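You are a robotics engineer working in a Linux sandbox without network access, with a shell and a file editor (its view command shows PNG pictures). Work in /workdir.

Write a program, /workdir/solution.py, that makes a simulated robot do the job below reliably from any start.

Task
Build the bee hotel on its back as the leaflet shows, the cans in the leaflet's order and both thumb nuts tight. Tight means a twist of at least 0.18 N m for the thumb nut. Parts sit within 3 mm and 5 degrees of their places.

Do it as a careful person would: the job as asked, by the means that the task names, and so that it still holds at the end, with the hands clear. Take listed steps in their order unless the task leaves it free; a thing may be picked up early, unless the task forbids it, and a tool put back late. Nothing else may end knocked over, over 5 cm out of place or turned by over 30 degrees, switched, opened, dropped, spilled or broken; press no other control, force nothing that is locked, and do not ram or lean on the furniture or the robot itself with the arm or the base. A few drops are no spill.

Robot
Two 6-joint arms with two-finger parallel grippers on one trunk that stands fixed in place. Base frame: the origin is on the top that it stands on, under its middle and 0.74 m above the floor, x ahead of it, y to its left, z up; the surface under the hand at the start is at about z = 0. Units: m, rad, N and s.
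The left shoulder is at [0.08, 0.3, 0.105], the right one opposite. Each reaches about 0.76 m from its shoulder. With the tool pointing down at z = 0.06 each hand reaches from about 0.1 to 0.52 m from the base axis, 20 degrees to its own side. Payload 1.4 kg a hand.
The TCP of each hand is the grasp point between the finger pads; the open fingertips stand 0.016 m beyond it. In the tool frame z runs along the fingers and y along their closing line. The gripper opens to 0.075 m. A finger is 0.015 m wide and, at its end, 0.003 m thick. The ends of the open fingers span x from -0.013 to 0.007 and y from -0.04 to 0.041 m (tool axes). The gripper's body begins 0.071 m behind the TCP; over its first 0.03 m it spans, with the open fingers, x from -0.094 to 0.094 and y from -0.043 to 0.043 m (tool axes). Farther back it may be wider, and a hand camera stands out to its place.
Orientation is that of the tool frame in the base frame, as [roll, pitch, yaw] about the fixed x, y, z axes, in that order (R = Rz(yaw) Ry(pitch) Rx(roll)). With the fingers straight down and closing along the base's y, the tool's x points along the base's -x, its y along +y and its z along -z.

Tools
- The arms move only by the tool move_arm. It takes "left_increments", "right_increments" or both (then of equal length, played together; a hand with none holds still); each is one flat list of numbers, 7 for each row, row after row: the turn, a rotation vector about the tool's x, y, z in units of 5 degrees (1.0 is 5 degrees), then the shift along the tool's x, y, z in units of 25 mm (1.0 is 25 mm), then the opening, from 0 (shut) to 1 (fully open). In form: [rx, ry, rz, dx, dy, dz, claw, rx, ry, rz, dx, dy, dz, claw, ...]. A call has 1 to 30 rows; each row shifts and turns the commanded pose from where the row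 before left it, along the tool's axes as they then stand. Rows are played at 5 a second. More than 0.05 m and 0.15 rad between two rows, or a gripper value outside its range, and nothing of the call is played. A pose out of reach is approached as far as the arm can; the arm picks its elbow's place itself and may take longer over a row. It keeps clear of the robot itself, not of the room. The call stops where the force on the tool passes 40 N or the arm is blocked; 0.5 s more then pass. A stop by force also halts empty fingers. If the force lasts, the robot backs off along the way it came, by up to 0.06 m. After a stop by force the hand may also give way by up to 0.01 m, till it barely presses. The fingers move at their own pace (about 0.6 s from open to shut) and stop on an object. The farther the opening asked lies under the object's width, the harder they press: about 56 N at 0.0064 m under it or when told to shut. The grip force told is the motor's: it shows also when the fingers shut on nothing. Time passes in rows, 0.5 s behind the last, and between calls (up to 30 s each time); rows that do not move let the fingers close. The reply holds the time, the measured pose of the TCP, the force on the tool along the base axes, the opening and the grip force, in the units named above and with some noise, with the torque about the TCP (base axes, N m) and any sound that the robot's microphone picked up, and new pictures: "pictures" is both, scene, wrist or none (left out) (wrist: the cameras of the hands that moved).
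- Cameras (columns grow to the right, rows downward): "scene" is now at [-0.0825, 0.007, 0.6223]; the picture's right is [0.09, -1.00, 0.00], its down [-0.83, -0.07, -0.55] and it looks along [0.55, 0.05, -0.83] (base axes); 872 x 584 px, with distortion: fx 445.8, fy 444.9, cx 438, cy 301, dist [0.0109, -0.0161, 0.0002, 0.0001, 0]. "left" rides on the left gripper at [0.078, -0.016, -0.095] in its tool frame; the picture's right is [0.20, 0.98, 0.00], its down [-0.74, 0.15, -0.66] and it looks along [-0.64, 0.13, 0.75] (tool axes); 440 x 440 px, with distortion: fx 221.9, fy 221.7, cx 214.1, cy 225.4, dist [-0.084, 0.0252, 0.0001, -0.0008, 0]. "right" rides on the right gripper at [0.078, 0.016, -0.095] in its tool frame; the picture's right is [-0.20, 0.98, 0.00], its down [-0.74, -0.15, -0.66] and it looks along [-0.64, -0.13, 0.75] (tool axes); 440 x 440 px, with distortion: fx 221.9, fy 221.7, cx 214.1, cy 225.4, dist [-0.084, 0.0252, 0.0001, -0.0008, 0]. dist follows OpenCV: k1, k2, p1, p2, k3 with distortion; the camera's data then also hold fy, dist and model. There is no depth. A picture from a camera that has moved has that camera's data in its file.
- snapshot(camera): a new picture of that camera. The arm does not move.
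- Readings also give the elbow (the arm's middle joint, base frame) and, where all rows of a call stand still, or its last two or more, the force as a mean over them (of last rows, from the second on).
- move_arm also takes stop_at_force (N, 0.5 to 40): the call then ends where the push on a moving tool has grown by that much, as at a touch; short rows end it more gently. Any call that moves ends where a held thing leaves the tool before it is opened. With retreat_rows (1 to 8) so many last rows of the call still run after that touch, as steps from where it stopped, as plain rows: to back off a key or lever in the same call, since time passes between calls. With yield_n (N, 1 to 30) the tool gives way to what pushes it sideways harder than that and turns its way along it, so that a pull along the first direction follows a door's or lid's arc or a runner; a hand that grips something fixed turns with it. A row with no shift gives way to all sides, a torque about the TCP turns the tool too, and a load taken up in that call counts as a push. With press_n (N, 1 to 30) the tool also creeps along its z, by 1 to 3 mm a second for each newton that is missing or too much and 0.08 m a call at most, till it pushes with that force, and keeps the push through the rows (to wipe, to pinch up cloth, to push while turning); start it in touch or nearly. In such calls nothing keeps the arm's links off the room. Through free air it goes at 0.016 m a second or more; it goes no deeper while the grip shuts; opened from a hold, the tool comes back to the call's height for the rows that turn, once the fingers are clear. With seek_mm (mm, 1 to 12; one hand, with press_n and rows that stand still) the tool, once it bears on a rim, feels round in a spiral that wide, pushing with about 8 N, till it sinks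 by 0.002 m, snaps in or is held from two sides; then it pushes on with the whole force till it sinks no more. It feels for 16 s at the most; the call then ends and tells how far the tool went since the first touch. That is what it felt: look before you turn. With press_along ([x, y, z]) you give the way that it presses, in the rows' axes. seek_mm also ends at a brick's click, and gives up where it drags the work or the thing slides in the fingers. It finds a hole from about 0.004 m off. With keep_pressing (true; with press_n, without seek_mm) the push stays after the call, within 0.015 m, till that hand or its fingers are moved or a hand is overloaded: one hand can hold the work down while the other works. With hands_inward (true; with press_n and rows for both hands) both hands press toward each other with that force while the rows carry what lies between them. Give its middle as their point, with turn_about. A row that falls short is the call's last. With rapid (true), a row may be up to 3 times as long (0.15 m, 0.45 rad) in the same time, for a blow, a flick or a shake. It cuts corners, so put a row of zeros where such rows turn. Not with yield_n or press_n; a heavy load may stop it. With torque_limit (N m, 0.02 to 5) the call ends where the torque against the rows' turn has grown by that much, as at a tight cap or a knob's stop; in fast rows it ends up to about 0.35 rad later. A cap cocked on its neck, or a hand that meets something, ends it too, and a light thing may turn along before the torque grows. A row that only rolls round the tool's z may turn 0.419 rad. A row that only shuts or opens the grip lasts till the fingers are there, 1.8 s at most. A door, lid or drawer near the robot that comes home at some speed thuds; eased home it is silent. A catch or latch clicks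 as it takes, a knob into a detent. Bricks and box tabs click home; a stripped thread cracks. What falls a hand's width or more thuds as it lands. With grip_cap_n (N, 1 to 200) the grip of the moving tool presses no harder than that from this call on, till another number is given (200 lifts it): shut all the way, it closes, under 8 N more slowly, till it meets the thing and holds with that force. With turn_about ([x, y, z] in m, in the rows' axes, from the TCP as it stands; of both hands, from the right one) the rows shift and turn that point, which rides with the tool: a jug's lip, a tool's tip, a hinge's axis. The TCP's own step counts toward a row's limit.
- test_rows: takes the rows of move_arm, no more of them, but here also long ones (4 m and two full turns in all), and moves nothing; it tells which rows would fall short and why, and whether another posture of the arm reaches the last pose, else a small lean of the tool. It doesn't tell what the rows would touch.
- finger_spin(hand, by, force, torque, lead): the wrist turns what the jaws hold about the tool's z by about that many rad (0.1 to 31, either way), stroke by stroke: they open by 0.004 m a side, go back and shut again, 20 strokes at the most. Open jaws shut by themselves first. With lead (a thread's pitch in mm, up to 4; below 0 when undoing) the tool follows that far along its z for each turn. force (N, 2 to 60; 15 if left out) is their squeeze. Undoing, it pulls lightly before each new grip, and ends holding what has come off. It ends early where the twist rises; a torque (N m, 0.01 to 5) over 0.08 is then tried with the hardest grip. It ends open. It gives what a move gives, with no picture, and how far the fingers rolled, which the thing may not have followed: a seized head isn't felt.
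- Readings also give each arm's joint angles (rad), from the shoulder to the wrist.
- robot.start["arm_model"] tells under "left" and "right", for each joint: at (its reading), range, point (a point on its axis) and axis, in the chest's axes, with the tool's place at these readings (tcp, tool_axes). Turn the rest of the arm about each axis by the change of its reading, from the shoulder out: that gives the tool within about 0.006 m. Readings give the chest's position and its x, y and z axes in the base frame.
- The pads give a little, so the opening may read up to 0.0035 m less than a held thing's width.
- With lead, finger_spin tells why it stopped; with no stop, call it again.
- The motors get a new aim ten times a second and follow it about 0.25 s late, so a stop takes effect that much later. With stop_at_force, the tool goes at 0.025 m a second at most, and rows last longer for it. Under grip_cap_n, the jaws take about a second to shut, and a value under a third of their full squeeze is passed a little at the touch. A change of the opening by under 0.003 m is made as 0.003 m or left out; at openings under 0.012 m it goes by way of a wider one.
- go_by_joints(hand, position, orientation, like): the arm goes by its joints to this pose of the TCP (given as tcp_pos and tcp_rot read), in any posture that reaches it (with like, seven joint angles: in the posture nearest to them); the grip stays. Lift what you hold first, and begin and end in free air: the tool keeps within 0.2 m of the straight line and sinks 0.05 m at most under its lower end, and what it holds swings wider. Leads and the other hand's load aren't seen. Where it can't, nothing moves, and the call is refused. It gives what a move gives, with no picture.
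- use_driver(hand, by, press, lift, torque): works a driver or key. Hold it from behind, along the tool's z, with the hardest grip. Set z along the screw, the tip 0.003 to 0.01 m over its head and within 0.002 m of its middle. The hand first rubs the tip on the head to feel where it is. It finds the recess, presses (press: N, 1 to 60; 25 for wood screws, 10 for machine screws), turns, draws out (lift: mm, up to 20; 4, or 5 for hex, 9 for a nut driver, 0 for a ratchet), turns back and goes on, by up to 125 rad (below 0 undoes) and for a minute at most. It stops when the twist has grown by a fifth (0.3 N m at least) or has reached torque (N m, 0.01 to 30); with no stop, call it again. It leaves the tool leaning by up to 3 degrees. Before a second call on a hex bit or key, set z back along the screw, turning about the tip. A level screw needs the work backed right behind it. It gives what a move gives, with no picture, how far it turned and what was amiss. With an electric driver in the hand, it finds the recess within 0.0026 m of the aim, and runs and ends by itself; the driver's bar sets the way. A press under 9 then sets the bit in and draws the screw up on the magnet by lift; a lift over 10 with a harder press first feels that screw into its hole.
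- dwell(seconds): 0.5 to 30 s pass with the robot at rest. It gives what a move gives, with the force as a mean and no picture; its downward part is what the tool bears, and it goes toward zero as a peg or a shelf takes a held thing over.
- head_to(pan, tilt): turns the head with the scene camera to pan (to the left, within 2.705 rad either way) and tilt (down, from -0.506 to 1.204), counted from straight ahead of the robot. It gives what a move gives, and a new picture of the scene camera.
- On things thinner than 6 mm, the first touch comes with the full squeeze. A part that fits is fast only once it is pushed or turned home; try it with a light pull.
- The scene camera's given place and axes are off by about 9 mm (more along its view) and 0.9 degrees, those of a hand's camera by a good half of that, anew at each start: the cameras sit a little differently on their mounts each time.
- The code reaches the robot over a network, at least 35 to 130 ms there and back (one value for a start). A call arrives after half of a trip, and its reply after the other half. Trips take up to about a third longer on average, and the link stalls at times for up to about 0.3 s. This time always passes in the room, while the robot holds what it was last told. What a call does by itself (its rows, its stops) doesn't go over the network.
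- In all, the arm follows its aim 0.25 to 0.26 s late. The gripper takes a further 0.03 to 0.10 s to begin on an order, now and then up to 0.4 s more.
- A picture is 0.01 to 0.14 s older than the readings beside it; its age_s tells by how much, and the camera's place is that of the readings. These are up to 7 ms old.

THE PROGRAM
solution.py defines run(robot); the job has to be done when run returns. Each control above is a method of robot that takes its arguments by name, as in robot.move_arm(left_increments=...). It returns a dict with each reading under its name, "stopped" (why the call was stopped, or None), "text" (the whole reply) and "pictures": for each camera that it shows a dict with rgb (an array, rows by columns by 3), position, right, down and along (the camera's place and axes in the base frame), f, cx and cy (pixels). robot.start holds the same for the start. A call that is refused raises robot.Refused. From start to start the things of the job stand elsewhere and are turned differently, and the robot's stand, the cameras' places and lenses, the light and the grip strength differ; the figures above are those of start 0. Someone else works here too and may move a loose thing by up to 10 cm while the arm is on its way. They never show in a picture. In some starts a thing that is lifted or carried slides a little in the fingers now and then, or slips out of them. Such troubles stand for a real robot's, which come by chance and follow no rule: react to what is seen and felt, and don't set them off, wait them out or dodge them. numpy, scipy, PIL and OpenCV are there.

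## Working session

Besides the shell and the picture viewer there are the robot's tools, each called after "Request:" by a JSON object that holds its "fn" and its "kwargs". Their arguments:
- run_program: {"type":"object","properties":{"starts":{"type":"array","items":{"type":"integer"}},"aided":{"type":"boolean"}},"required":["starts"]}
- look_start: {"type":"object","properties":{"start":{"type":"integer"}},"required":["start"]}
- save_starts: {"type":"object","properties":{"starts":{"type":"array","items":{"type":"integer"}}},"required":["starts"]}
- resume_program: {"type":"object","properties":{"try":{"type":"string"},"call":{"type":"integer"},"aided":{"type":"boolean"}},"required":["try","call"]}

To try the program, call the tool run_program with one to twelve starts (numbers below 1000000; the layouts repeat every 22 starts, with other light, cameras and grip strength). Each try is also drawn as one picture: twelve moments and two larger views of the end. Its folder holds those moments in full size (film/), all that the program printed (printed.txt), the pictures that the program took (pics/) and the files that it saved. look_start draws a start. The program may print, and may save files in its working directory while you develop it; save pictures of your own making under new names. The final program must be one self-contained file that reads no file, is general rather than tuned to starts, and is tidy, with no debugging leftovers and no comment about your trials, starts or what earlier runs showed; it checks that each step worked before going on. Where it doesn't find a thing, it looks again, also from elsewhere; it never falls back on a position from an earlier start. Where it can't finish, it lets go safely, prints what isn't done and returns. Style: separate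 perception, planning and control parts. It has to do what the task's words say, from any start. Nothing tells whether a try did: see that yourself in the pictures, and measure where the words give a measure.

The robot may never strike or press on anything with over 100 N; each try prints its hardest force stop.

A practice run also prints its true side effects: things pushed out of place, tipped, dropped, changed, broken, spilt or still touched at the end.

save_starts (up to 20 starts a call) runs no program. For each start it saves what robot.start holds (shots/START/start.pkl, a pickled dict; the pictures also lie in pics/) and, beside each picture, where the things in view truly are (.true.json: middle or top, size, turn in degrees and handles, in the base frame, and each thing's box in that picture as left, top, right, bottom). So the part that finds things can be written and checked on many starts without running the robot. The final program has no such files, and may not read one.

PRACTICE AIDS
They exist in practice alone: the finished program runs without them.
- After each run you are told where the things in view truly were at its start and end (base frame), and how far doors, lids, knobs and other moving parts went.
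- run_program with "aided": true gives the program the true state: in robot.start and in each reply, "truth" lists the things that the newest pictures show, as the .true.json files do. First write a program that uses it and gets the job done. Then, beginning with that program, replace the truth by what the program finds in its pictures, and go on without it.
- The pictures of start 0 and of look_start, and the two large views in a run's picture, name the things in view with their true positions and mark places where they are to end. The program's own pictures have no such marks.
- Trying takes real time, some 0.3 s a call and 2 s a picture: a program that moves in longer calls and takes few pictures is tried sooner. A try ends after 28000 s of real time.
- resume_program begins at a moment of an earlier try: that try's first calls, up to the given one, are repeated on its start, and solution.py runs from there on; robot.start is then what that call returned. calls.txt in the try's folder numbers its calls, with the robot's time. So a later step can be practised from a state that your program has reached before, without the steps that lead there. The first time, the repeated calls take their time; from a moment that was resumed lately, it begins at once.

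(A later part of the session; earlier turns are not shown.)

```bash
cd /workdir; cat src/g_scene.py
```

```text
# ======================================================================================
# Perception: the things on the table, kept up to date from every picture
# ======================================================================================

TABLE_AREA = (-20, 650, -750, 850)
PICTURE_FLOOR = spread(0.06, 0.15)


def read_pose(reply, hand):
    rotation = Rotation.from_euler("xyz", reply[f"{hand}_tcp_rot"]).as_matrix()
    return pose_of(rotation, np.array(reply[f"{hand}_tcp_pos"]) * 1000)


class Thing(Node):
    def __init__(self, belief, kind, parent, local, covariance):
        super().__init__(belief, parent, local, covariance)
        self.kind, self.fitted = kind, False

    def top(self):
        return apply(self.pose(), self.kind.height * UP)

    def at_pinch(self, covariance):
        """A held thing's covariance, from one that is given at the fingertips in the tool's axes."""
        slopes = adjoint(inverse(self.local) @ pose_of(None, 10 * UP))
        return slopes @ covariance @ slopes.T

    def leeway(self):
        """The covariance of a small, unnoticed move: in the fingers, in its seat or over the table."""
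        if isinstance(self.parent, Tool):
            return self.at_pinch(spread((0.1, 3, 0.1), (1.5, 0.1, 2)))
        if self.parent:
            return spread((1.5, 1.5, 0.7 if self.kind.period else 0.01), (1, 1, 2.5))
        return spread((0.01, 0.01, 2 if self.kind.period else 0.01), (4, 4, 0.01))

    def lineage(self):
        """What stands on the table and carries this thing, what is between them, and the thing itself."""
        return [*self.parent.lineage(), self] if isinstance(self.parent, Thing) else [self]

    def sunk(self):
        """How deep it stands in its holder."""
        return max(0.0, self.parent.top()[2] - self.pose()[2, 3]) if isinstance(self.parent, Thing) else 0.0


@dataclass
class Sighting:
    kind: Kind
    colour: float
    fit: Fit
    pose: np.ndarray    # in the base frame

    @property
    def merit(self):
        """By how much it passes the limits for its kind."""
        colour, edges = self.colour - self.kind.least[0], self.fit.score - self.kind.least[1]
        return min(colour + edges, 0.1 + 2 * min(colour, edges))


class World:
    """All that the robot believes about itself and the things."""

    def __init__(self, start):
        self.belief = belief = Belief()
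        trunk = Node(belief, None, pose_of(turn([0, -1.1 * DEG, 0]), -2.7 * UP), spread((0.4, 0.7, 0.01), (0.05, 0.05, 3)))
        self.head = Node(belief, None, View("scene", start["pictures"]["scene"]).read_pose, spread(0.05, 0.3))
        self.head_angles = start["head pan, tilt"]
        self.cameras = {"scene": Node(belief, self.head, np.eye(4), spread(0.7, 7))}
        self.tools, self.links, self.tints, self.things, self.lost = {}, {}, {}, [], []
        self.mounts = {hand: inverse(read_pose(start, hand)) @ View(hand, start["pictures"][hand]).read_pose for hand in HANDS}
        for hand, mount in self.mounts.items():
            tool = Tool(belief, Linkage(start, hand), Node(belief, trunk, np.eye(4), spread(0.1, 3)))
            self.tools[hand], self.links[hand] = tool, arm_solids(tool.linkage)
            self.cameras[hand] = Node(belief, tool, mount, spread(0.4, 4.5))

    def take(self, reply):
        """Takes in the readings of a reply, and gives its pictures."""
        for hand, tool in self.tools.items():
            if f"{hand}_tcp_pos" in reply:
                tool.follow(read_pose(reply, hand), reply[f"{hand}_gripper_width"] * 1000)
        views = {camera: View(camera, picture) for camera, picture in (reply.get("pictures") or {}).items()}
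        if "scene" in views and np.abs(views["scene"].read_pose - self.head.local)[:3, :3].max() > 0.02:
            self.head.put(None, views["scene"].read_pose, spread(0.08, 0.5))
        return views

    def is_at_rest(self, view):
        """Whether the camera that took a picture stands where its arm was last read."""
        if view.camera == "scene":
            return True
        tool = self.tools[view.camera]
        twist = twist_between(tool.linkage.forward(tool.reading) @ self.mounts[view.camera], view.read_pose)
        return np.linalg.norm(twist[:3]) < 0.5 * DEG and np.linalg.norm(twist[3:]) < 2.5

    def all_of(self, kind):
        return [thing for thing in self.things if thing.kind is kind]

    def one(self, kind):
        return next(iter(self.all_of(kind)), None)

    def missing(self):
        return [kind for kind in ON_THE_TABLE if len(self.all_of(kind)) < kind.count]

    def blockers(self, camera, without=()):
        """What may hide a thing from a camera: (solid, its pose in the camera's axes, margin)."""
        to_camera = inverse(self.cameras[camera].pose())
        blockers = [(solid, to_camera, 3) for solid in FIXTURES]
        for hand, tool in self.tools.items():
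            gripper, pose = gripper_solids(round(tool.opening)), to_camera @ tool.pose()
            if hand == camera:
                blockers += [(solid, pose, 1.2) for solid in gripper[:-1]]
            else:
                frames = to_camera @ tool.root.pose() @ tool.linkage.frames(tool.joints())
                blockers += [(solid, pose, 8) for solid in gripper]
                blockers += [(solid, frames[link], 8) for link, solid in self.links[hand]]
        for thing in self.things:
            if thing not in without:
                pose = to_camera @ thing.pose()
                blockers += [(solid, pose, -0.2) for solid in thing.kind.shape.solids]
        return blockers

    def fuse(self, origin, node, fit, floor=PICTURE_FLOOR):
        expected, slopes = self.belief.relative(origin, node)
        self.belief.fuse(slopes, floor, fit.information, fit.information @ twist_between(expected, fit.pose) + fit.pull)

    def constrain(self, origin, node, pose, covariance):
        """Takes in what is known without a picture about the pose of node in origin's axes."""
        information = np.linalg.inv(covariance)
        self.fuse(origin, node, Fit(pose, information, np.zeros(6), 1.0, 0.0, 0), np.zeros((6, 6)))

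    def grasp(self, hand, part):
        """The fingers have shut on a part: it rides with the tool now, square between them."""
        tool = self.tools[hand]
        part.attach(tool)
        tool.held = part
        self.belief.loosen(part.span, part.at_pinch(spread((1.2, 1.0, 2.0 if part.kind.period else 0.01), (0.6, 1.5, 0.4))))
        grip = inverse(part.local)
        across = unit(grip[:3, 1] * (1, 1, 0))
        x, y, heading = min(part.kind.holds, key=lambda hold: np.linalg.norm(hold[:2] - grip[:2, 3]))
        if part.kind.period:
            face = np.array([-math.sin(heading), math.cos(heading), 0])
            across = face * np.sign(face @ across)
        squared = turn(np.cross(grip[:3, 1], across)) @ grip[:3, :3]
        grip = pose_of(squared, grip[:3, 3] - across * (across @ (grip[:3, 3] - (x, y, 0))))
        slopes = adjoint(inverse(grip))
        information = slopes.T @ np.diag(1 / np.array([0.5 * DEG, 1e3, 0.3 * DEG if part.kind.period else 1e3, 1e3, 0.5, 1e3]) ** 2) @ slopes
        self.fuse(tool, part, Fit(inverse(grip), information, np.zeros(6), 1.0, 0.0, 0))

    def release(self, hand, owner):
        tool = self.tools[hand]
        part, tool.held = tool.held, None
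        part.attach(owner)
        self.belief.loosen(part.span, spread((0.7, 0.7, 0.5 if part.kind.period else 0.01), (0.8, 0.8, 1.5)))

    def lose(self, hand):
        """The held part has fallen, nobody knows where; gives its kind."""
        tool = self.tools[hand]
        part, tool.held = tool.held, None
        self.things.remove(part)
        self.lost.append(part)
        return part.kind

    def sink(self, nut, depth):
        """A nut has been turned, and should have gone so far down its stud."""
        nut.local = shifted(nut.local, -depth * UP)
        self.belief.loosen(nut.span, spread(0.01, (0.01, 0.01, 0.05 + 0.25 * depth)))

    def settle(self, part, local=None):
        """A part stands flat in its seat, or else on the table."""
        if local is None:
            local = level_pose(*part.local[:2, 3], 0, yaw_of(part.local))
            self.constrain(None, part, local, spread((0.05, 0.05, 100), (100, 100, 0.15)))
        else:
            self.constrain(part.parent, part, local,
                           spread((0.3, 0.3, 0.6 if part.kind.period else 100), (*[part.kind.lead_in / 2] * 2, 0.3)))

    def touch(self, part, owner, point, height):
        """A point of a held part has met something at this height in its owner's axes."""
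        self.belief.loosen(part.span, 0.5 * part.leeway())
        pose, slopes = self.belief.relative(owner, part)
        slope = np.r_[np.cross(point, pose[2, :3]), pose[2, :3]] / 0.7
        miss = (height - apply(pose, point)[2]) / 0.7
        self.belief.fuse(slopes, np.zeros((6, 6)), np.outer(slope, slope), slope * miss)

    def see_fingers(self, view):
        """Learns from its fingers where a hand's camera sits."""
        camera, tool = self.cameras[view.camera], self.tools[view.camera]
        expected, slopes = self.belief.relative(camera, tool)
        floor = spread(0.15, 0.8)
        fit = best_fit(view, finger_shape(view.camera, tool.opening), expected, self.belief.doubt(slopes) + floor, [])
        note("fingers", view, fit)  #dev
        if fit and fit.score > 0.6 and fit.surprise < 30:
            self.fuse(camera, tool, fit, floor)

    def see(self, view, thing, leeways=()):
        """Fits a thing near where it is believed, with more and more leeway if need be. None if it is out of sight."""
        camera, tool, shape = self.cameras[view.camera], self.tools.get(view.camera), thing.kind.shape
        expected, slopes = self.belief.relative(camera, thing)
        floor = PICTURE_FLOOR * (100 if thing.kind is LEAFLET else 1)
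        prior, blockers = self.belief.doubt(slopes) + floor, self.blockers(view.camera, [thing])
        fit, granted = best_fit(view, shape, expected, prior, blockers), 0
        if fit is None:
            return None
        note(thing, view, fit, expected)  #dev
        least = min(0.85 * thing.kind.least[1], 0.47)
        jolt = slopes[:, tool.span] @ tool.JOLT @ slopes[:, tool.span].T if tool else 0
        for leeway in leeways:
            if fit.count >= 30 and (fit.score < (least if thing.parent else 0.62) or fit.surprise > 20):
                looser = best_fit(view, shape, expected, prior + jolt + leeway ** 2 * thing.leeway(), blockers, 30)
                note(thing, view, looser, expected, "loose", leeway)  #dev
                gain = -0.01 if fit.surprise > 25 else max(0.1, 1.4 / math.sqrt(fit.count))
                if looser and looser.score > max(least + 0.03, fit.score + gain):
                    fit, granted = looser, leeway
        if fit.score < least or fit.surprise > 40:
            return False if fit.count >= 30 else None
        if granted:
            self.belief.loosen(thing.span, granted ** 2 * thing.leeway())
            if tool and thing.parent is not tool:
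                self.belief.loosen(tool.span, tool.JOLT)
        self.fuse(camera, thing, fit, floor)
        return True

    def see_all(self, view, closely=()):
        """Refines the things on the table, and some others; gives for each whether it is where it is believed."""
        eye, overview = self.cameras[view.camera].pose()[:3, 3], view.camera == "scene"
        standing = [thing for thing in self.things if thing.parent is None
                    and (overview or thing in closely or np.linalg.norm(thing.top() - eye) < 420)]
        standing.sort(key=lambda thing: -thing.kind.shape.solids[0].radius * (thing.kind is not LEAFLET) - 999 * (thing.kind is FRAME))
        return {thing: self.see(view, thing, (1, 3) if thing in closely else (1,) if overview or thing.kind is FRAME else ())
                for thing in dict.fromkeys([*standing, *closely])}

    def whole_shape(self, kind, thing=None):
        """The shape with what stands in it: now, or at first if the thing is yet to be found."""
        if thing:
            riders = [(other.kind.shape, inverse(thing.pose()) @ other.pose()) for other in self.things if thing in other.lineage()[:-1]]
        else:
            riders = [(part.shape, pose_of(None, place)) for part, place in kind.contents]
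        return kind.shape.with_contents(riders) if riders else kind.shape

    def sightings(self, view, kind, thing=None, area=TABLE_AREA):
        """Where a kind of thing seems to stand in a view, best first, leaving out places that are taken."""
        own = [other for other in self.things if thing in other.lineage()]
        blockers, shape = self.blockers(view.camera, own), self.whole_shape(kind, thing)
        camera, slopes = self.cameras[view.camera].placed()
        search, found = Search(view, camera, blockers), []
        if view.table_tint is None:
            tint = search.table_tint()
            view.table_tint = self.tints[view.camera] = self.tints.get(view.camera) if tint is None else np.float32(tint)
        if view.table_tint is None:
            return found
        yaws = (-0.6, 0.6) if kind is LEAFLET else (0, kind.period)
        lateral = spread((0.3, 1, 3), (10, 10, 2)) if kind is LEAFLET else spread((0.3, 0.3, 3 if kind.period else 0.01), (4, 4, 0.5))
        for colour, pose in search.candidates(shape, np.eye(4), yaws, area, kind.count + 3):
            if colour > 0.7 * kind.least[0] and self.is_free(shape, pose, own):
                expected = inverse(camera) @ pose
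                prior = lateral + self.belief.doubt(adjoint(inverse(expected)) @ slopes) * np.outer(*[[1, 1, 0, 0, 0, 1]] * 2)
                fit = best_fit(view, shape, expected, prior, blockers)
                if fit:
                    found.append(Sighting(kind, colour, fit, camera @ fit.pose))
        note("sightings", view, kind, found)  #dev
        return sorted(found, key=lambda sighting: -sighting.merit)

    def is_free(self, shape, pose, without=()):
        """Whether a shape at this pose keeps out of the other things."""
        cores = apply(pose, [solid.centre for solid in shape.solids]) * (1, 1, 0) + 5 * UP
        others = [(solid, np.eye(4)) for solid in FIXTURES[:2]]
        others += [(solid, thing.pose()) for thing in self.things if thing not in without and thing.kind is not LEAFLET
                   for solid in thing.kind.shape.solids]
        return all(solid.distance(apply(inverse(place), cores)).min() > 6 for solid, place in others)

    def adopt(self, view, sighting, thing=None):
        """Enters a sighting as a new thing, or as the new place of a known one."""
        kind, pose = sighting.kind, level_pose(*sighting.pose[:2, 3], 0, yaw_of(sighting.pose))
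        doubt = spread((0.05, 0.05, 10 if kind.period else 0.01), (30, 30, 0.15))
        if kind is LEAFLET:
            doubt += spread((0, 1, 0), (0, 0, 2))
        thing = thing or next((part for part in self.lost if part.kind is kind), None)
        if thing in self.lost:
            self.lost.remove(thing)
            self.things.append(thing)
        if thing:
            thing.put(None, pose, doubt)
        else:
            thing = Thing(self.belief, kind, None, pose, doubt)
            self.things += [thing] + [Thing(self.belief, part, thing, pose_of(None, place), spread(0.4, 0.4))
                                      for part, place in kind.contents]
        note("adopt", view, thing, sighting)  #dev
        self.fuse(self.cameras[view.camera], thing, sighting.fit, spread(0.5, 1.5))
        return thing

    def discover(self, view, least_merit):
        """Adds the missing things that a view shows well enough."""
        for kind in self.missing():
            for sighting in self.sightings(view, kind):
                if (sighting.merit > least_merit and len(self.all_of(kind)) < kind.count
                        and self.is_free(kind.shape, sighting.pose)):
                    self.adopt(view, sighting)

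    def find_again(self, view, thing, reach):
        """Searches round the place where a thing has last been."""
        x, y = thing.pose()[:2, 3]
        found = self.sightings(view, thing.kind, thing, (x - reach, x + reach, y - reach, y + reach))
        if found and found[0].merit > 0:
            self.adopt(view, found[0], thing)
        return bool(found and found[0].merit > 0)

    def can_order(self, view):
        """The cans' colours from left to right as the leaflet draws them, if this view shows that."""
        search = Search(view, self.cameras[view.camera].pose(), self.blockers(view.camera, [self.one(LEAFLET)]))
        for area in ((75, 138, 18, 52), (130, 185, 106, 142)):
            places = grid(*area, 1.0).reshape(-1, 2)
            pixels, visible = search.visible(apply(self.one(LEAFLET).pose(), on_leaflet(places)))
            red, green, blue = np.log(sample(view.image, pixels) + 6).T
            marks = {"red": red - np.maximum(green, blue), "yellow": np.minimum(red, green) - blue, "blue": blue - red}
            if visible.all():
                middles = {}
                for colour, mark in marks.items():
                    best = np.argsort(-mark)[:25]
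                    middles[colour] = np.median(places[best, 0])
                order = sorted(middles, key=lambda colour: -middles[colour])
                gaps = -np.diff([middles[colour] for colour in order])
                note("order", view, middles)  #dev
                if gaps.min() > 8 and gaps.max() < 22:
                    return order
        return None
```

```bash
cd /workdir; cat src/h_plan.py
```

```text
# ======================================================================================
# Planning: room round the things, grips and routes
# ======================================================================================

class Stuck(Exception):
    """The job cannot go on."""


class Setback(Exception):
    """A step has failed, and has to be planned afresh."""


def skin(solids, pitch):
    """Points about a pitch apart all over the faces of some solids."""
    points = [solid.corners for solid in solids]
    for solid in solids:
        for triangle in solid.corners[ConvexHull(solid.corners).simplices]:
            count = math.ceil(1.5 * np.ptp(triangle, axis=0).max() / pitch) + 1
            shares = np.array([(i, j, count - i - j) for i in range(count + 1) for j in range(count + 1 - i)])
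            points.append(shares @ triangle / count)
    points = np.vstack(points)
    first = np.unique(np.round(points / pitch), axis=0, return_index=True)[1]
    return points[np.union1d(first, np.arange(sum(len(solid.corners) for solid in solids)))]


@functools.lru_cache(maxsize=None)
def gripper_skin(opening):
    """Points on the fingertips, and on the rest of the hand that faces the work."""
    solids = gripper_solids(opening)
    body = np.vstack([skin(solids[2:4], 13), skin(solids[4:], 18)])
    return skin(solids[:2], 6), body[body[:, 2] > -125]


@functools.lru_cache(maxsize=None)
def thing_skin(kind):
    points = skin(kind.shape.solids, float(np.clip(np.ptp(kind.shape.corners(), axis=0).max() / 12, 6, 9)))
    return points[points[:, 2] < 0.3 * kind.height + 6]


class Room:
    """The heights of all that stands on the table, each grown sideways by several margins."""

    MARGINS = np.array([0, 1, 2, 3, 5, 8, 12, 18])
    CORNER, SIZE = np.array([-150, -800]), np.array([900, 1600])

    def __init__(self, world, without=()):
        heights = np.zeros(self.SIZE, np.uint8)
        placed = [(solid, np.eye(4)) for solid in FIXTURES]
        placed += [(solid, thing.pose()) for thing in world.things
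                   if thing not in without and not isinstance(thing.parent, Tool) for solid in thing.kind.shape.solids]
        for solid, pose in placed:
            self.raise_to(heights, solid, pose)
        layers = [heights]
        for step in np.diff(self.MARGINS):
            layers.append(cv2.dilate(layers[-1], cv2.getStructuringElement(cv2.MORPH_ELLIPSE, (2 * step + 1,) * 2)))
        self.layers = np.stack(layers, -1).reshape(-1, len(layers))

    def raise_to(self, heights, solid, pose):
        corners = apply(pose, solid.corners)
        cells = np.clip(np.round(corners[:, :2] - self.CORNER), 0, self.SIZE - 1).astype(np.int32)
        low, high = cells.min(0), cells.max(0) + 1
        mask = np.zeros(high - low, np.uint8)
        cv2.fillConvexPoly(mask, cv2.convexHull(np.ascontiguousarray((cells - low)[:, ::-1])), 1)
        x, y = np.ogrid[low[0]:high[0], low[1]:high[1]]
        top = np.full(mask.shape, min(corners[:, 2].max(), 255))
        for a, b, c, d in solid.planes @ inverse(pose):
            if c > 0.3:
                top = np.minimum(top, -(a * (x + self.CORNER[0]) + b * (y + self.CORNER[1]) + d) / c)
        window = heights[low[0]:high[0], low[1]:high[1]]
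        np.maximum(window, (np.maximum(top, 0) + 0.5).astype(np.uint8) * mask, out=window)

    def around(self, poses, points, upward=1.0):
        """For each pose, the margin that its points keep; upward scales the margin from below. -1 if they touch."""
        points = (points @ np.swapaxes(poses[..., :3, :3], -1, -2) + poses[..., None, :3, 3]).astype(np.float32)
        cells = np.clip(points[..., :2] - (self.CORNER - 0.5), 0, self.SIZE - 1).astype(np.int32)
        heights = self.layers[cells[..., 0] * self.SIZE[1] + cells[..., 1]]
        kept = ((points[..., 2:] - heights).min(-2) >= upward * self.MARGINS).sum(-1)
        return np.r_[-1, self.MARGINS][kept]

    def headroom(self, kind, pose, margin):
        """How far a part has to rise from a pose until it has this margin all round."""
        rises = np.arange(0, 130, 2.0)
        poses = np.array([shifted(pose, (rise + 1) * UP) for rise in rises])
        return rises[np.argmax(self.around(poses, thing_skin(kind), 0.0) >= margin)]

    def for_hand(self, poses, opening, upward=1.0):
        tips, body = gripper_skin(round(opening))
        return self.around(poses, tips, upward), self.around(poses, body)


def hand_pose(place, heading, pitch):
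    """The fingers point down, leaning by pitch towards the heading, which the camera faces too."""
    return pose_of(turn([0, 0, heading]) @ turn([0, -pitch, 0]) @ np.diag([-1.0, 1, -1]), place)


def grip_on(kind, hold, pitch):
    """The tool in a thing's axes, with the fingertips as deep as its kind takes."""
    x, y, heading = hold
    pinch = 5.0 if kind.depth < 13 else 7.0
    height = kind.height - kind.depth + pinch * math.cos(pitch) + 7.5 * abs(math.sin(pitch))
    return hand_pose((x, y, height), heading, pitch) @ pose_of(None, (pinch - FINGERTIP) * UP)


def approach_opening(kind):
    return min(FULL_OPENING, kind.width + 12)


def pads_on(kind):
    """Where the fingers meet a part, in the tool's axes."""
    return np.array([(0, -kind.width / 2, 10), (0, kind.width / 2, 10)])


def release_opening(kind):
    return kind.width + 5.5


@dataclass(eq=False)
class Seat:
    """Where a part belongs, and how far it goes down from the rim to get there. No owner means the table."""
    owner: Thing
    local: np.ndarray
    depth: float = 0.0
    part: Thing = None
    turns: float = 0.0      # how far a nut has been screwed on
    tight: bool = False

    def pose(self):
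        return self.owner.pose() @ self.local if self.owner else self.local


@dataclass(eq=False)
class Move:
    hand: str
    grip: np.ndarray    # the tool in the part's axes
    cost: float
    part: Thing = None
    seat: Seat = None


class Planner:
    PITCHES = np.array([-36, -24, -12, 0, 6, 12, 18, 24, 30, 35, 42, 50, 58]) * DEG
    SPARE = 0.025       # the least distance of a joint from its limits
    FAIR = 6.0          # a move that costs more is worth a change of grip

    def __init__(self, world):
        self.world, self.failed = world, []

    def costs(self, room, hand, poses, opening, rise):
        """What it costs to work with the tool at each pose and to leave it straight up; infinite where it cannot."""
        tool, costs = self.world.tools[hand], np.full(poses.shape[:-2], np.inf)
        levels, spare = tool.joints_for(np.stack([poses, level_pose(0, 0, rise) @ poses]))
        joints, spare = levels[0], spare.min(0)
        reached = spare > self.SPARE
        if reached.any():
            tips, body = room.for_hand(poses[reached], opening, 0.0)
            crowding = np.interp(tips, (0, 1, 3, 5), (12, 5, 1, 0)) + np.interp(body, (3, 8, 12, 18), (8, 2, 0.5, 0))
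            costs[reached] = np.where((tips < 0) | (body < 3), np.inf, crowding) + np.interp(
                spare[reached], (self.SPARE, 0.06, 0.12), (3, 0.7, 0)) + 0.15 * joints[reached, 5] ** 2
            gaps = np.minimum(*(self.elbow_room(hand, level[reached], opening) for level in levels))
            costs[reached] += np.where(gaps < -2, np.inf, np.interp(gaps, (-2, 6, 15, 25), (10, 4, 1.2, 0)))
        return costs

    def elbow_room(self, hand, joints, opening):
        """For each posture, how far the gripper stays from where the robot would stop it to spare its own body."""
        own, other = (self.world.tools[arm].linkage for arm in (hand, other_hand(hand)))
        tools, pivots = own.forward(joints), own.hinges(joints)[0]
        points = guard_points(hand, opening) @ tools[:, :3, :3].transpose(0, 2, 1) + tools[:, None, :3, 3]
        zones = [*BODY_ZONES, (pivots[:, None, 1], pivots[:, None, 2], 63),
                 (*other.hinges(self.parked(other_hand(hand)))[0][1:3], 88)]
        return np.min([distance_to_segment(points, start, end).min(1) - radius for start, end, radius in zones], 0)

    def grips(self, kind):
        """All grips, by hold and pitch, and then by the turns that leave the part the same."""
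        grips = np.array([grip_on(kind, hold, pitch) for hold in kind.holds for pitch in self.PITCHES])
        return kind.turns() @ grips[:, None]

    def pick_costs(self, room, kind, pose, sunk=0.0):
        """For each hand, the cost of each grip."""
        return {hand: self.costs(room, hand, pose @ self.grips(kind), approach_opening(kind), max(sunk + 8, 22))
                for hand in HANDS}

    def place_costs(self, room, kind, seat):
        rise = room.headroom(kind, seat.pose(), 4) + 6
        poses = shifted(seat.pose(), 1.5 * UP) @ self.grips(kind)
        return {hand: self.with_twist(kind, self.costs(room, hand, poses, release_opening(kind), rise)) for hand in HANDS}

    @staticmethod
    def with_twist(kind, costs):
        """The costs by turn, for a part that has to be turned on clockwise from there."""
        return np.max([np.roll(costs, steps, -1) for steps in range(round(kind.twist / TURN_STEP) + 1)], 0)

    def distrust(self, part, hand):
        """An extra cost for the grips that are like one that has failed on this part."""
        grips, costs = self.grips(part.kind), 0.0
        for move in self.failed:
            if move.part is part and move.hand == hand:
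                cosines = ((grips[..., :3, :3] * move.grip[:3, :3]).sum((-1, -2)) - 1) / 2
                costs = costs + 0.5 + 4 * np.exp(8 * (cosines - 1))
        return costs

    def best_move(self, kind, picks, places):
        """The hand and the grip that suit both ends of a move best."""
        leaning = np.tile((self.PITCHES / (20 * DEG)) ** 2, len(kind.holds))
        totals = np.array([picks[hand] + (places[hand].min(1) + leaning)[:, None] for hand in HANDS])
        hand, *grip = np.unravel_index(totals.argmin(), totals.shape)
        return Move(HANDS[hand], self.grips(kind)[tuple(grip)], totals.min())

    def table_seats(self, room, kind):
        """Free places between the arms, where a part can change hands."""
        yaws = np.arange(0, kind.period - 0.1, 30 * DEG) if kind.period else [0.0]
        poses = level_poses([(*place, yaw) for place in grid(110, 410, -220, 260, 20).reshape(-1, 2) for yaw in yaws])
        kept = room.around(level_pose(0, 0, 1) @ poses, thing_skin(kind), 0.0)
        free = np.random.default_rng(0).permutation(np.flatnonzero(kept >= 18))
        return [Seat(None, poses[index]) for index in free[:120]]

    def onward(self, room, kind, stop, places):
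        """The cost of taking a part from a stop on the table to its seat."""
        return self.best_move(kind, self.pick_costs(room, kind, stop.pose()), places).cost

    def next_move(self, parts, seats):
        """Shares the parts out among the seats, and gives the next move: straight there, or by way of the table."""
        kind, room = parts[0].kind, Room(self.world)
        picks = [{hand: costs + self.distrust(part, hand)
                  for hand, costs in self.pick_costs(room, kind, part.pose(), part.sunk()).items()} for part in parts]
        places = [self.place_costs(room, kind, seat) for seat in seats]
        moves = [[self.best_move(kind, pick, place) for place in places] for pick in picks]
        costs = np.array([[min(move.cost, 30) for move in row] for row in moves])
        pairs = sorted(zip(*linear_sum_assignment(costs ** 2)), key=lambda pair: (costs[pair] > self.FAIR, -costs[pair]))
        for i, j in pairs:
            best = replace(moves[i][j], part=parts[i], seat=seats[j])
            if best.cost > self.FAIR:
                for stop in self.table_seats(Room(self.world, [parts[i]]), kind):
                    first = self.best_move(kind, picks[i], self.pick_costs(room, kind, stop.pose()))
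                    if first.cost + 3 < best.cost:
                        cost = first.cost + 3 + self.onward(room, kind, stop, places[j])
                        best = replace(first, cost=cost, part=parts[i], seat=stop) if cost < best.cost else best
            if best.cost < np.inf:
                return best
        raise Setback(f"no hand can bring the {kind.name} to its place")

    def stop_for(self, hand, seat):
        """A place on the table for the held part, from which it can go on to its seat."""
        room, kind = Room(self.world), self.world.tools[hand].held.kind
        places, stops = self.place_costs(room, kind, seat), self.table_seats(room, kind)
        costs = [self.turn_at(room, hand, stop)[1] + min(self.onward(room, kind, stop, places), 50) for stop in stops]
        if min(costs, default=np.inf) == np.inf:
            raise Stuck(f"there is no place to put the {kind.name} down")
        return stops[np.argmin(costs)]

    def turn_at(self, room, hand, seat):
        """The turn of the held part in its seat that suits the hand best."""
        part = self.world.tools[hand].held
        turns = part.kind.turns()
        poses = shifted(seat.pose(), 4 * UP) @ turns @ inverse(part.local)
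        costs = self.costs(room, hand, poses, release_opening(part.kind) - 2, room.headroom(part.kind, seat.pose(), 4) + 1)
        costs = self.with_twist(part.kind, costs)
        return turns[costs.argmin()], costs.min()

    def sweep(self, nut, widest):
        """The best way to turn a nut: a hand, its grip, and the headings at which a stroke begins and ends."""
        room, best, least = Room(self.world, [nut]), None, np.inf
        poses = level_pose(*nut.pose()[:2, 3], WALL + ROOF_THICKNESS) @ self.grips(NUT)
        for hand in HANDS:
            costs = self.costs(room, hand, poses, approach_opening(NUT), THREAD + 18)
            for steps in range(2, 1 + round(widest / TURN_STEP)):
                totals = (np.max([np.roll(costs, step, -1) for step in range(steps + 1)], 0)
                          + (self.PITCHES[:, None] / (20 * DEG)) ** 2 + 24 / steps)
                pitch, first = np.unravel_index(totals.argmin(), totals.shape)
                if totals.min() < least:
                    grip = grip_on(NUT, NUT.holds[0], self.PITCHES[pitch])
                    best, least = (hand, grip, first * TURN_STEP, (first - steps) * TURN_STEP), totals.min()
        if best is None:
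            raise Stuck("no hand can turn the thumb nut")
        return best

    def reachable(self, hand, pose, pivot):
        """Joints for a pose, leaned outwards about a point of the tool as little as the arm needs; None if that fails."""
        tool, point = self.world.tools[hand], apply(pose, pivot)
        axis = np.cross(unit((pose[:3, 3] - tool.linkage.base) * (1, 1, 0)), UP)
        leaned = np.tile(pose, (31, 1, 1))
        leaned[:, :3, :3] = Rotation.from_rotvec(np.outer(np.arange(31) * 1.5 * DEG, axis)).as_matrix() @ pose[:3, :3]
        leaned[:, :3, 3] = point - leaned[:, :3, :3] @ pivot
        joints, spare = tool.joints_for(leaned)
        return joints[np.argmax(spare > 0.02)] if (spare > 0.02).any() else None

    def lowest_point(self, hand):
        """The middle of the held part's foot, or of the fingertips, in the tool's axes."""
        part = self.world.tools[hand].held
        return part.local[:3, 3] if part else FINGERTIP * UP

    def leg_cost(self, room, hand, start, end):
        """The length of a straight move of the joints, plus a toll wherever it comes close to something."""
        tool = self.world.tools[hand]
        length = np.abs((end - start) * (420, 350, 300, 200, 150, 90)).max()
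        postures = np.linspace(start, end, 2 + int(length / 6))
        poses = tool.pose_at(postures)
        kept = np.min([*room.for_hand(poses, tool.opening), self.elbow_room(hand, postures, tool.opening) + 3], 0)
        if tool.held:
            kept = np.minimum(kept, room.around(poses @ tool.held.local, thing_skin(tool.held.kind)))
        return length + np.interp(kept, (-1, 0, 3, 8, 12, 18), (3000, 500, 120, 30, 8, 0)).sum()

    def route(self, room, hand, goal):
        """Joint postures that lead from where the arm is to the goal, round and over the things."""
        tool, pivot = self.world.tools[hand], self.lowest_point(hand)

        def detours(joints):
            pose = tool.pose_at(joints)
            inward = unit((tool.linkage.base - pose[:3, 3]) * (1, 1, 0))
            room_inward = max(0.0, np.linalg.norm((tool.linkage.base - pose[:3, 3])[:2]) - 230)
            moves = [(up, min(back, room_inward)) for up, back in ((25, 0), (50, 0), (80, 0), (115, 0), (50, 50), (90, 70), (130, 140))]
            vias = [self.reachable(hand, shifted(pose, up * UP + back * inward), pivot) for up, back in moves]
            return [(0.0, joints)] + [(self.leg_cost(room, hand, joints, via), via) for via in vias if via is not None]

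        start, best, least = tool.joints(), None, np.inf
        if self.leg_cost(room, hand, start, goal) < 60:
            return [goal]
        pairs = sorted(itertools.product(detours(start), detours(goal)), key=lambda pair: pair[0][0] + pair[1][0])
        for (first_cost, first), (last_cost, last) in pairs:
            if first_cost + last_cost + 300 * abs(first[0] - last[0]) < least:
                cost = first_cost + last_cost + self.leg_cost(room, hand, first, last)
                if cost < least:
                    best, least = [first, last, goal], cost
        note("route", hand, least)  #dev
        return best

    def parked(self, hand):
        """A posture that is out of the other arm's way and out of the scene camera's view."""
        linkage, heading = self.world.tools[hand].linkage, (65 if hand == "left" else -65) * DEG
        place = linkage.base + (230 * math.cos(heading), 230 * math.sin(heading), 175)
        return linkage.solve(hand_pose(place, heading, 0))[0]

    def viewpoint(self, room, hand, point, roll=0.0, distance=130.0):
        """Joints from which the hand's camera sees a point beyond the fingertips, with the wrist rolled; None if none."""
        tool = self.world.tools[hand]
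        heading = math.atan2(*(point - tool.linkage.base)[1::-1])
        options = list(itertools.product((0, 12, 24, 36, -15, -30), (-60, -25, 10, -110), (1.0, 1.3, 0.8), (0, -0.4, 0.4)))
        poses = np.array([pose_of(turn([0, 0, heading]) @ turn([0, -lean * DEG, 0]), point)
                          @ hand_pose((0, 0, 0), roll + extra, 0) @ pose_of(None, (-ahead, 0, -distance * scale))
                          for lean, ahead, scale, extra in options])
        joints, spare = tool.joints_for(poses)
        kept = np.min([*room.for_hand(level_pose(0, 0, -15) @ poses, tool.opening), self.elbow_room(hand, joints, tool.opening)], 0)
        good = (spare > 0.04) & (kept >= 18)
        return joints[good.argmax()] if good.any() else None
```

```bash
cd /workdir; cat src/i_control.py src/k_job.py
```

```text
# ======================================================================================
# Control: moving the soft arms to where they are truly wanted
# ======================================================================================

class Link:
    """Passes calls to the robot, and their replies to the world."""

    def __init__(self, robot, world):
        self.robot, self.world = robot, world

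    def call(self, name, **arguments):
        reply = getattr(self.robot, name)(**arguments)
        note("call", name, arguments, reply)  #dev
        return reply, self.world.take(reply)

    def picture(self, camera):
        view = self.call("snapshot", camera=camera)[1][camera]
        if not self.world.is_at_rest(view):
            self.call("dwell", seconds=1.0)
            view = self.call("snapshot", camera=camera)[1][camera]
        return view

    def turn_head(self, pan, tilt):
        self.call("head_to", pan=pan, tilt=tilt)
        return self.picture("scene")


class Arm:
    """One arm. Its joints stick within a band round their command, so each command leads by that band."""

    FRICTION = np.array([0.31, 0.32, 0.66, 0.38, 0.44, 0.31]) * DEG
    RUBBING = np.array([0, 0.06, 0, 0, 0, 0]) * DEG                 # more friction per N m
    GIVE = np.array([0.2, 0.17, 0.23, 0.21, 0.24, 0.13]) * DEG      # steps this small need only part of the lead
    DROOP = np.array([0, 0.07, 0.14, 0.04, 0, 0]) * DEG
    SOFTNESS = np.array([0, 0.5, 0.5, 2, 2, 0]) * DEG               # per N m of a load

    def __init__(self, link, hand, start):
        self.link, self.hand, self.tool = link, hand, link.world.tools[hand]
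        self.command, self.opening = read_pose(start, hand), FULL_OPENING
        self.bias, self.touching = np.zeros(6), False

    def commands_for(self, path):
        """The joint commands that bring the arm through true joint postures, and the readings to expect."""
        tool, readings = self.tool, path - self.tool.error(path)
        steps, lag = np.diff(np.vstack([tool.reading, readings]), axis=0), tool.lag
        for reading, step in zip(readings, steps):
            lag = np.clip(lag - 2 * step, -tool.BACKLASH, tool.BACKLASH)
            reading += tool.lag - lag
        steps = np.diff(np.vstack([tool.reading, readings]), axis=0)
        lead = (self.FRICTION + self.RUBBING * np.abs(tool.torques(path))) * np.tanh(steps / self.GIVE)
        commands = readings + lead + self.bias - self.DROOP - self.SOFTNESS * tool.torques(path, 0.0)
        return np.clip(commands, tool.linkage.low + 0.003, tool.linkage.high - 0.003), readings

    def learn(self, wanted):
        """Shifts later commands by some of what the last one fell short."""
        short = wanted - self.tool.reading
        gain = np.interp(np.abs(short), (0.3 * DEG, 0.8 * DEG), (0.08, 0.5))
        self.bias = np.clip(0.95 * self.bias + gain * short, -0.7 * DEG, 0.7 * DEG)

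    def send(self, poses, **options):
        """Plays rows through commanded poses of the tool; gives the last reply."""
        rows = []
        for pose in poses:
            parts = math.ceil(max(1e-9, *np.linalg.norm(twist_between(self.command, pose).reshape(2, 3), axis=1) / (0.14, 45)))
            for left in range(parts, 0, -1):
                step = twist_between(self.command, pose) / left
                rows.append([*(step[:3] / (5 * DEG)), *(step[3:] / 25), self.opening / FULL_OPENING])
                self.command = twisted(self.command, step)
        for first in range(0, len(rows), 30):
            flat = [float(value) for row in rows[first:first + 30] for value in row]
            reply = self.link.call("move_arm", **{f"{self.hand}_increments": flat}, **options)[0]
            if reply["stopped"] or any("out of reach" in key for key in reply):
                self.command = read_pose(reply, self.hand)
                break
        return reply

    def follow(self, path):
        """Goes through true joint postures, one a row."""
        commands, readings = self.commands_for(np.array(path))
        start = self.tool.reading  #dev
        reply = self.send(self.tool.linkage.forward(commands))
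        note("follow", self, readings[-1] - start, readings[-1] - self.tool.reading)  #dev
        return reply

    def travel(self, postures):
        """Moves the joints from posture to posture, easing in and out of each."""
        path, here = [], self.tool.joints()
        for posture in postures:
            length = np.abs((posture - here) * (420, 350, 300, 220, 220, 200)).max()
            if length > 0.01:
                shares = np.linspace(0, 1, 2 + int(length / 32 + math.sqrt(length / 30)))[1:]
                path += [here + (posture - here) * (0.5 * share + 0.5 * share ** 2 * (3 - 2 * share)) for share in shares]
            here = posture
        return self.follow(path or [here])

    def line(self, goal, step=8.0):
        """Moves the tool along a straight line to a true pose."""
        here = self.tool.pose()
        twist = twist_between(here, goal)
        count = math.ceil(max(np.linalg.norm(twist[3:]) / step, np.linalg.norm(twist[:3]) / 0.08, 1e-9))
        poses = np.array([twisted(here, twist * (index + 1) / count) for index in range(count)])
        return self.follow(self.tool.joints_for(poses)[0])

    def nudge(self, goal, free=True):
        """A short step to a true pose. It goes by the joints, which is the most exact way."""
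        (command,), (reading,) = self.commands_for(self.tool.joints_for(goal[None])[0])
        pose = self.tool.linkage.forward(command)
        start = self.tool.reading  #dev
        try:
            reply = self.link.call("go_by_joints", hand=self.hand, position=(pose[:3, 3] / 1000).tolist(),
                                   orientation=Rotation.from_matrix(pose[:3, :3]).as_euler("xyz").tolist(),
                                   like=np.insert(command, 2, 0).tolist())[0]
            self.command = read_pose(reply, self.hand) if reply["stopped"] else pose
        except self.link.robot.Refused as refusal:
            note("refused", str(refusal))  #dev
            reply = self.send([pose])
        short = self.tool.pose()[2, 3] - goal[2, 3]
        self.touching = reply[f"{self.hand}_contact_force"][2] + 9.81 * self.tool.load() > 4 and short > 0.8
        if free and not self.touching and not reply["stopped"]:
            self.learn(reading)
        note("follow", self, reading - start, reading - self.tool.reading)  #dev
        return reply

    def miss(self, goal, points):
        """How far the worst of some points of the tool lies sideways from where it should be, and how far above."""
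        offsets = apply(self.tool.pose(), points) - apply(goal, points)
        return np.linalg.norm(offsets[:, :2], axis=1).max(), offsets[:, 2].mean()

    def settle(self, goal, points, tolerance, tries=4):
        """Nudges until the points lie within tolerance sideways or the tool touches; gives whether that came about."""
        for _ in range(tries):
            self.nudge(goal)
            sideways, upward = self.miss(goal, points)
            note("settle", self, sideways, upward)  #dev
            if self.touching or (sideways < tolerance and abs(upward) < 1.2 + tolerance):
                return True
        return False

    def set_fingers(self, opening, **options):
        self.opening = opening
        return self.send([self.command] * 2, **options)


# ======================================================================================
# The job
# ======================================================================================

class Job:
    def __init__(self, robot):
        self.hands = Hands(robot)
        self.world, self.link, self.planner = self.hands.world, self.hands.link, self.hands.planner
        self.first_views = self.world.take(robot.start)
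        self.colours, self.steps, self.move = None, [], None

    def study(self, view, merit):
        """Refines the known things from a view, and adds the ones that it shows for the first time."""
        world = self.world
        if view.camera != "scene":
            world.see_fingers(view)
        world.see_all(view)
        world.discover(view, merit)
        if world.one(LEAFLET) and not self.colours and view.camera == "scene":
            self.colours = world.can_order(view)

    def look_round(self):
        """Goes over the table with the hands' cameras for as long as something is missing."""
        for reach, headings in ((370, (0, 30, 60)), (250, (-40, 10, 55, 95)), (150, (-70, 0, 70))):
            for hand, side in zip(HANDS, (1, -1)):
                for heading in np.array(headings) * side * DEG:
                    point = self.world.tools[hand].linkage.base + (reach * math.cos(heading), reach * math.sin(heading), 40)
                    if self.world.missing() and self.hands.visit(hand, point):
                        self.study(self.link.picture(hand), 0.05)
                        self.study(self.link.picture("scene"), 0.0)

    def look_over(self):
        """Studies the table with the head camera, the arms out of its way."""
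        for hand in HANDS:
            self.hands.park(hand)
        for pan, merit in ((0.45, 0.1), (-0.45, 0.1), (0.15, 0.0)):
            self.study(self.link.turn_head(pan, 1.0), merit)

    def survey(self):
        """Finds the things, reads the leaflet, and learns from the frame how the cameras and joints are off."""
        world = self.world
        for hand in HANDS:
            world.see_fingers(self.first_views[hand])
        world.discover(self.first_views["scene"], 0.15)
        self.look_over()
        if not world.one(FRAME):
            self.look_round()
        for hand, roll in itertools.product(HANDS[::-1], (0.0, -0.9, 0.9)):
            if world.one(FRAME) and self.hands.visit(hand, apply(world.one(FRAME).pose(), (-20, 0, 40)), roll):
                self.study(self.link.picture(hand), 0.05)
        self.look_round()
        note("survey", self.colours, [kind.name for kind in world.missing()])  #dev

    def lay_out_steps(self):
        """The leaflet's steps: each kind of part with its seats."""
        frame, block, roof = (self.world.one(kind) for kind in (FRAME, BLOCK, ROOF))
        if not (frame and block and roof and self.colours):
            raise Stuck("the frame, the cane block, the roof or the leaflet's order of the cans is not to be seen")

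        def in_frame(x, y, floor=FLOOR, rim=WALL):
            return Seat(frame, level_pose(x, y, floor), rim - floor)

        self.steps = [
            (DIVIDER, [in_frame(x, 0) for x in SLOTS]),
            (BLOCK, [in_frame(*BLOCK_SPOT)]),
            (CANE, [Seat(block, level_pose(*hole, BLOCK.height - BLOCK_HOLE_DEPTH), BLOCK_HOLE_DEPTH) for hole in BLOCK_HOLES]),
            *((CANS[colour], [in_frame(*spot)]) for colour, spot in zip(self.colours, CAN_SPOTS)),
            (CORK, [in_frame(*hole, POCKET, SHELF) for hole in CORK_HOLES]),
            (LOG, [in_frame(*LOG_HOLE, POCKET, SHELF)]),
            (ROOF, [in_frame(STUDS[0][0], 0, WALL, STUD_TOP)]),
            (NUT, [Seat(roof, level_pose(0, y, ROOF_THICKNESS + THREAD), THREAD_MOUTH) for _, y in STUDS])]

    def loose(self, kind):
        return [part for part in self.world.all_of(kind) if not part.fitted]

    def fetch(self, kind, seats):
        """Picks up a part for one of the seats."""
        note("checkpoint", self)  #dev
        self.move = None
        self.hands.glance()
        if not self.loose(kind):
            self.look_over()
            self.look_round()
        if not self.loose(kind):
            raise Setback(f"no {kind.name} is to be found")
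        self.move = move = self.planner.next_move(self.loose(kind), seats)
        note("plan", kind.name, move.hand, move.cost, "direct" if move.seat.owner else "relay")  #dev
        self.hands.pick(move.hand, move.part, move.grip)

    def bring(self, kind, seats):
        """Takes a part to its seat, or to a stop on the table if it needs another grip for that."""
        if not self.hands.holder():
            self.fetch(kind, seats)
        move, seat = self.move, self.move.seat
        failures = sum(failed is move for failed in self.planner.failed)
        if failures > 1 or self.planner.turn_at(Room(self.world), move.hand, seat)[1] == np.inf:
            seat = self.planner.stop_for(move.hand, seat if seat.owner else seats[0])
        (Threading if kind.twist and seat.owner else Placing)(self.hands, move.hand, seat).run()

    def recover(self):
        """Gets the hands clear after a setback."""
        for hand in HANDS:
            if self.world.tools[hand].pose()[2, 3] < 125:
                self.hands.rise(hand, 35)

    def persist(self, attempt, is_done, patience):
        """Repeats an attempt till its work is done, and bears with so many setbacks."""
        for _ in range(4 * patience):
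            if is_done():
                return
            try:
                attempt()
            except Setback as setback:
                note("SETBACK", str(setback))  #dev
                patience -= 1
                if not patience:
                    raise Stuck(str(setback)) from None
                print(f"Trying again: {setback}.")
                self.planner.failed += [self.move] if self.move else []
                self.recover()
        raise Stuck("the work does not get on")

    def build(self):
        for kind, seats in self.steps:
            self.persist(lambda: self.bring(kind, [seat for seat in seats if not seat.part]),
                         lambda: all(seat.part for seat in seats), 7 + len(seats))
        self.move = None
        for seat in self.steps[-1][1]:
            note("checkpoint", self)  #dev
            strokes = itertools.chain((180 * DEG, 90 * DEG, 90 * DEG), itertools.repeat(60 * DEG))
            self.persist(lambda: Screwing(self.hands, seat, next(strokes)).run(), lambda: seat.tight, 8)

    def withdraw(self):
        """Puts down what a hand still holds, and parks both arms."""
        hand = self.hands.holder()
        for _ in range(3):
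            try:
                self.recover()
                if self.hands.holder():
                    Placing(self.hands, hand, self.planner.stop_for(hand, self.move.seat)).run()
                for hand in HANDS:
                    self.hands.park(hand)
                return
            except (Setback, Stuck) as trouble:
                print(f"While withdrawing: {trouble}.")

    def left_to_do(self):
        if not self.steps:
            return ["everything"]
        unplaced = [(kind, sum(not seat.part for seat in seats)) for kind, seats in self.steps]
        loose_nuts = sum(not seat.tight for seat in self.steps[-1][1])
        return ([f"{count} x {kind.name} to place" for kind, count in unplaced if count]
                + [f"{loose_nuts} x thumb nut to tighten"] * bool(loose_nuts))


def run(robot):
    job = Job(robot)
    try:
        job.survey()
        job.lay_out_steps()
        job.build()
    except (Stuck, Setback, robot.Refused) as trouble:
        print(f"Stopping: {trouble}.")
    job.withdraw()
    left = job.left_to_do()
    print(f"Not done: {', '.join(left)}." if left else "The bee hotel is built, and both thumb nuts are tight.")
```

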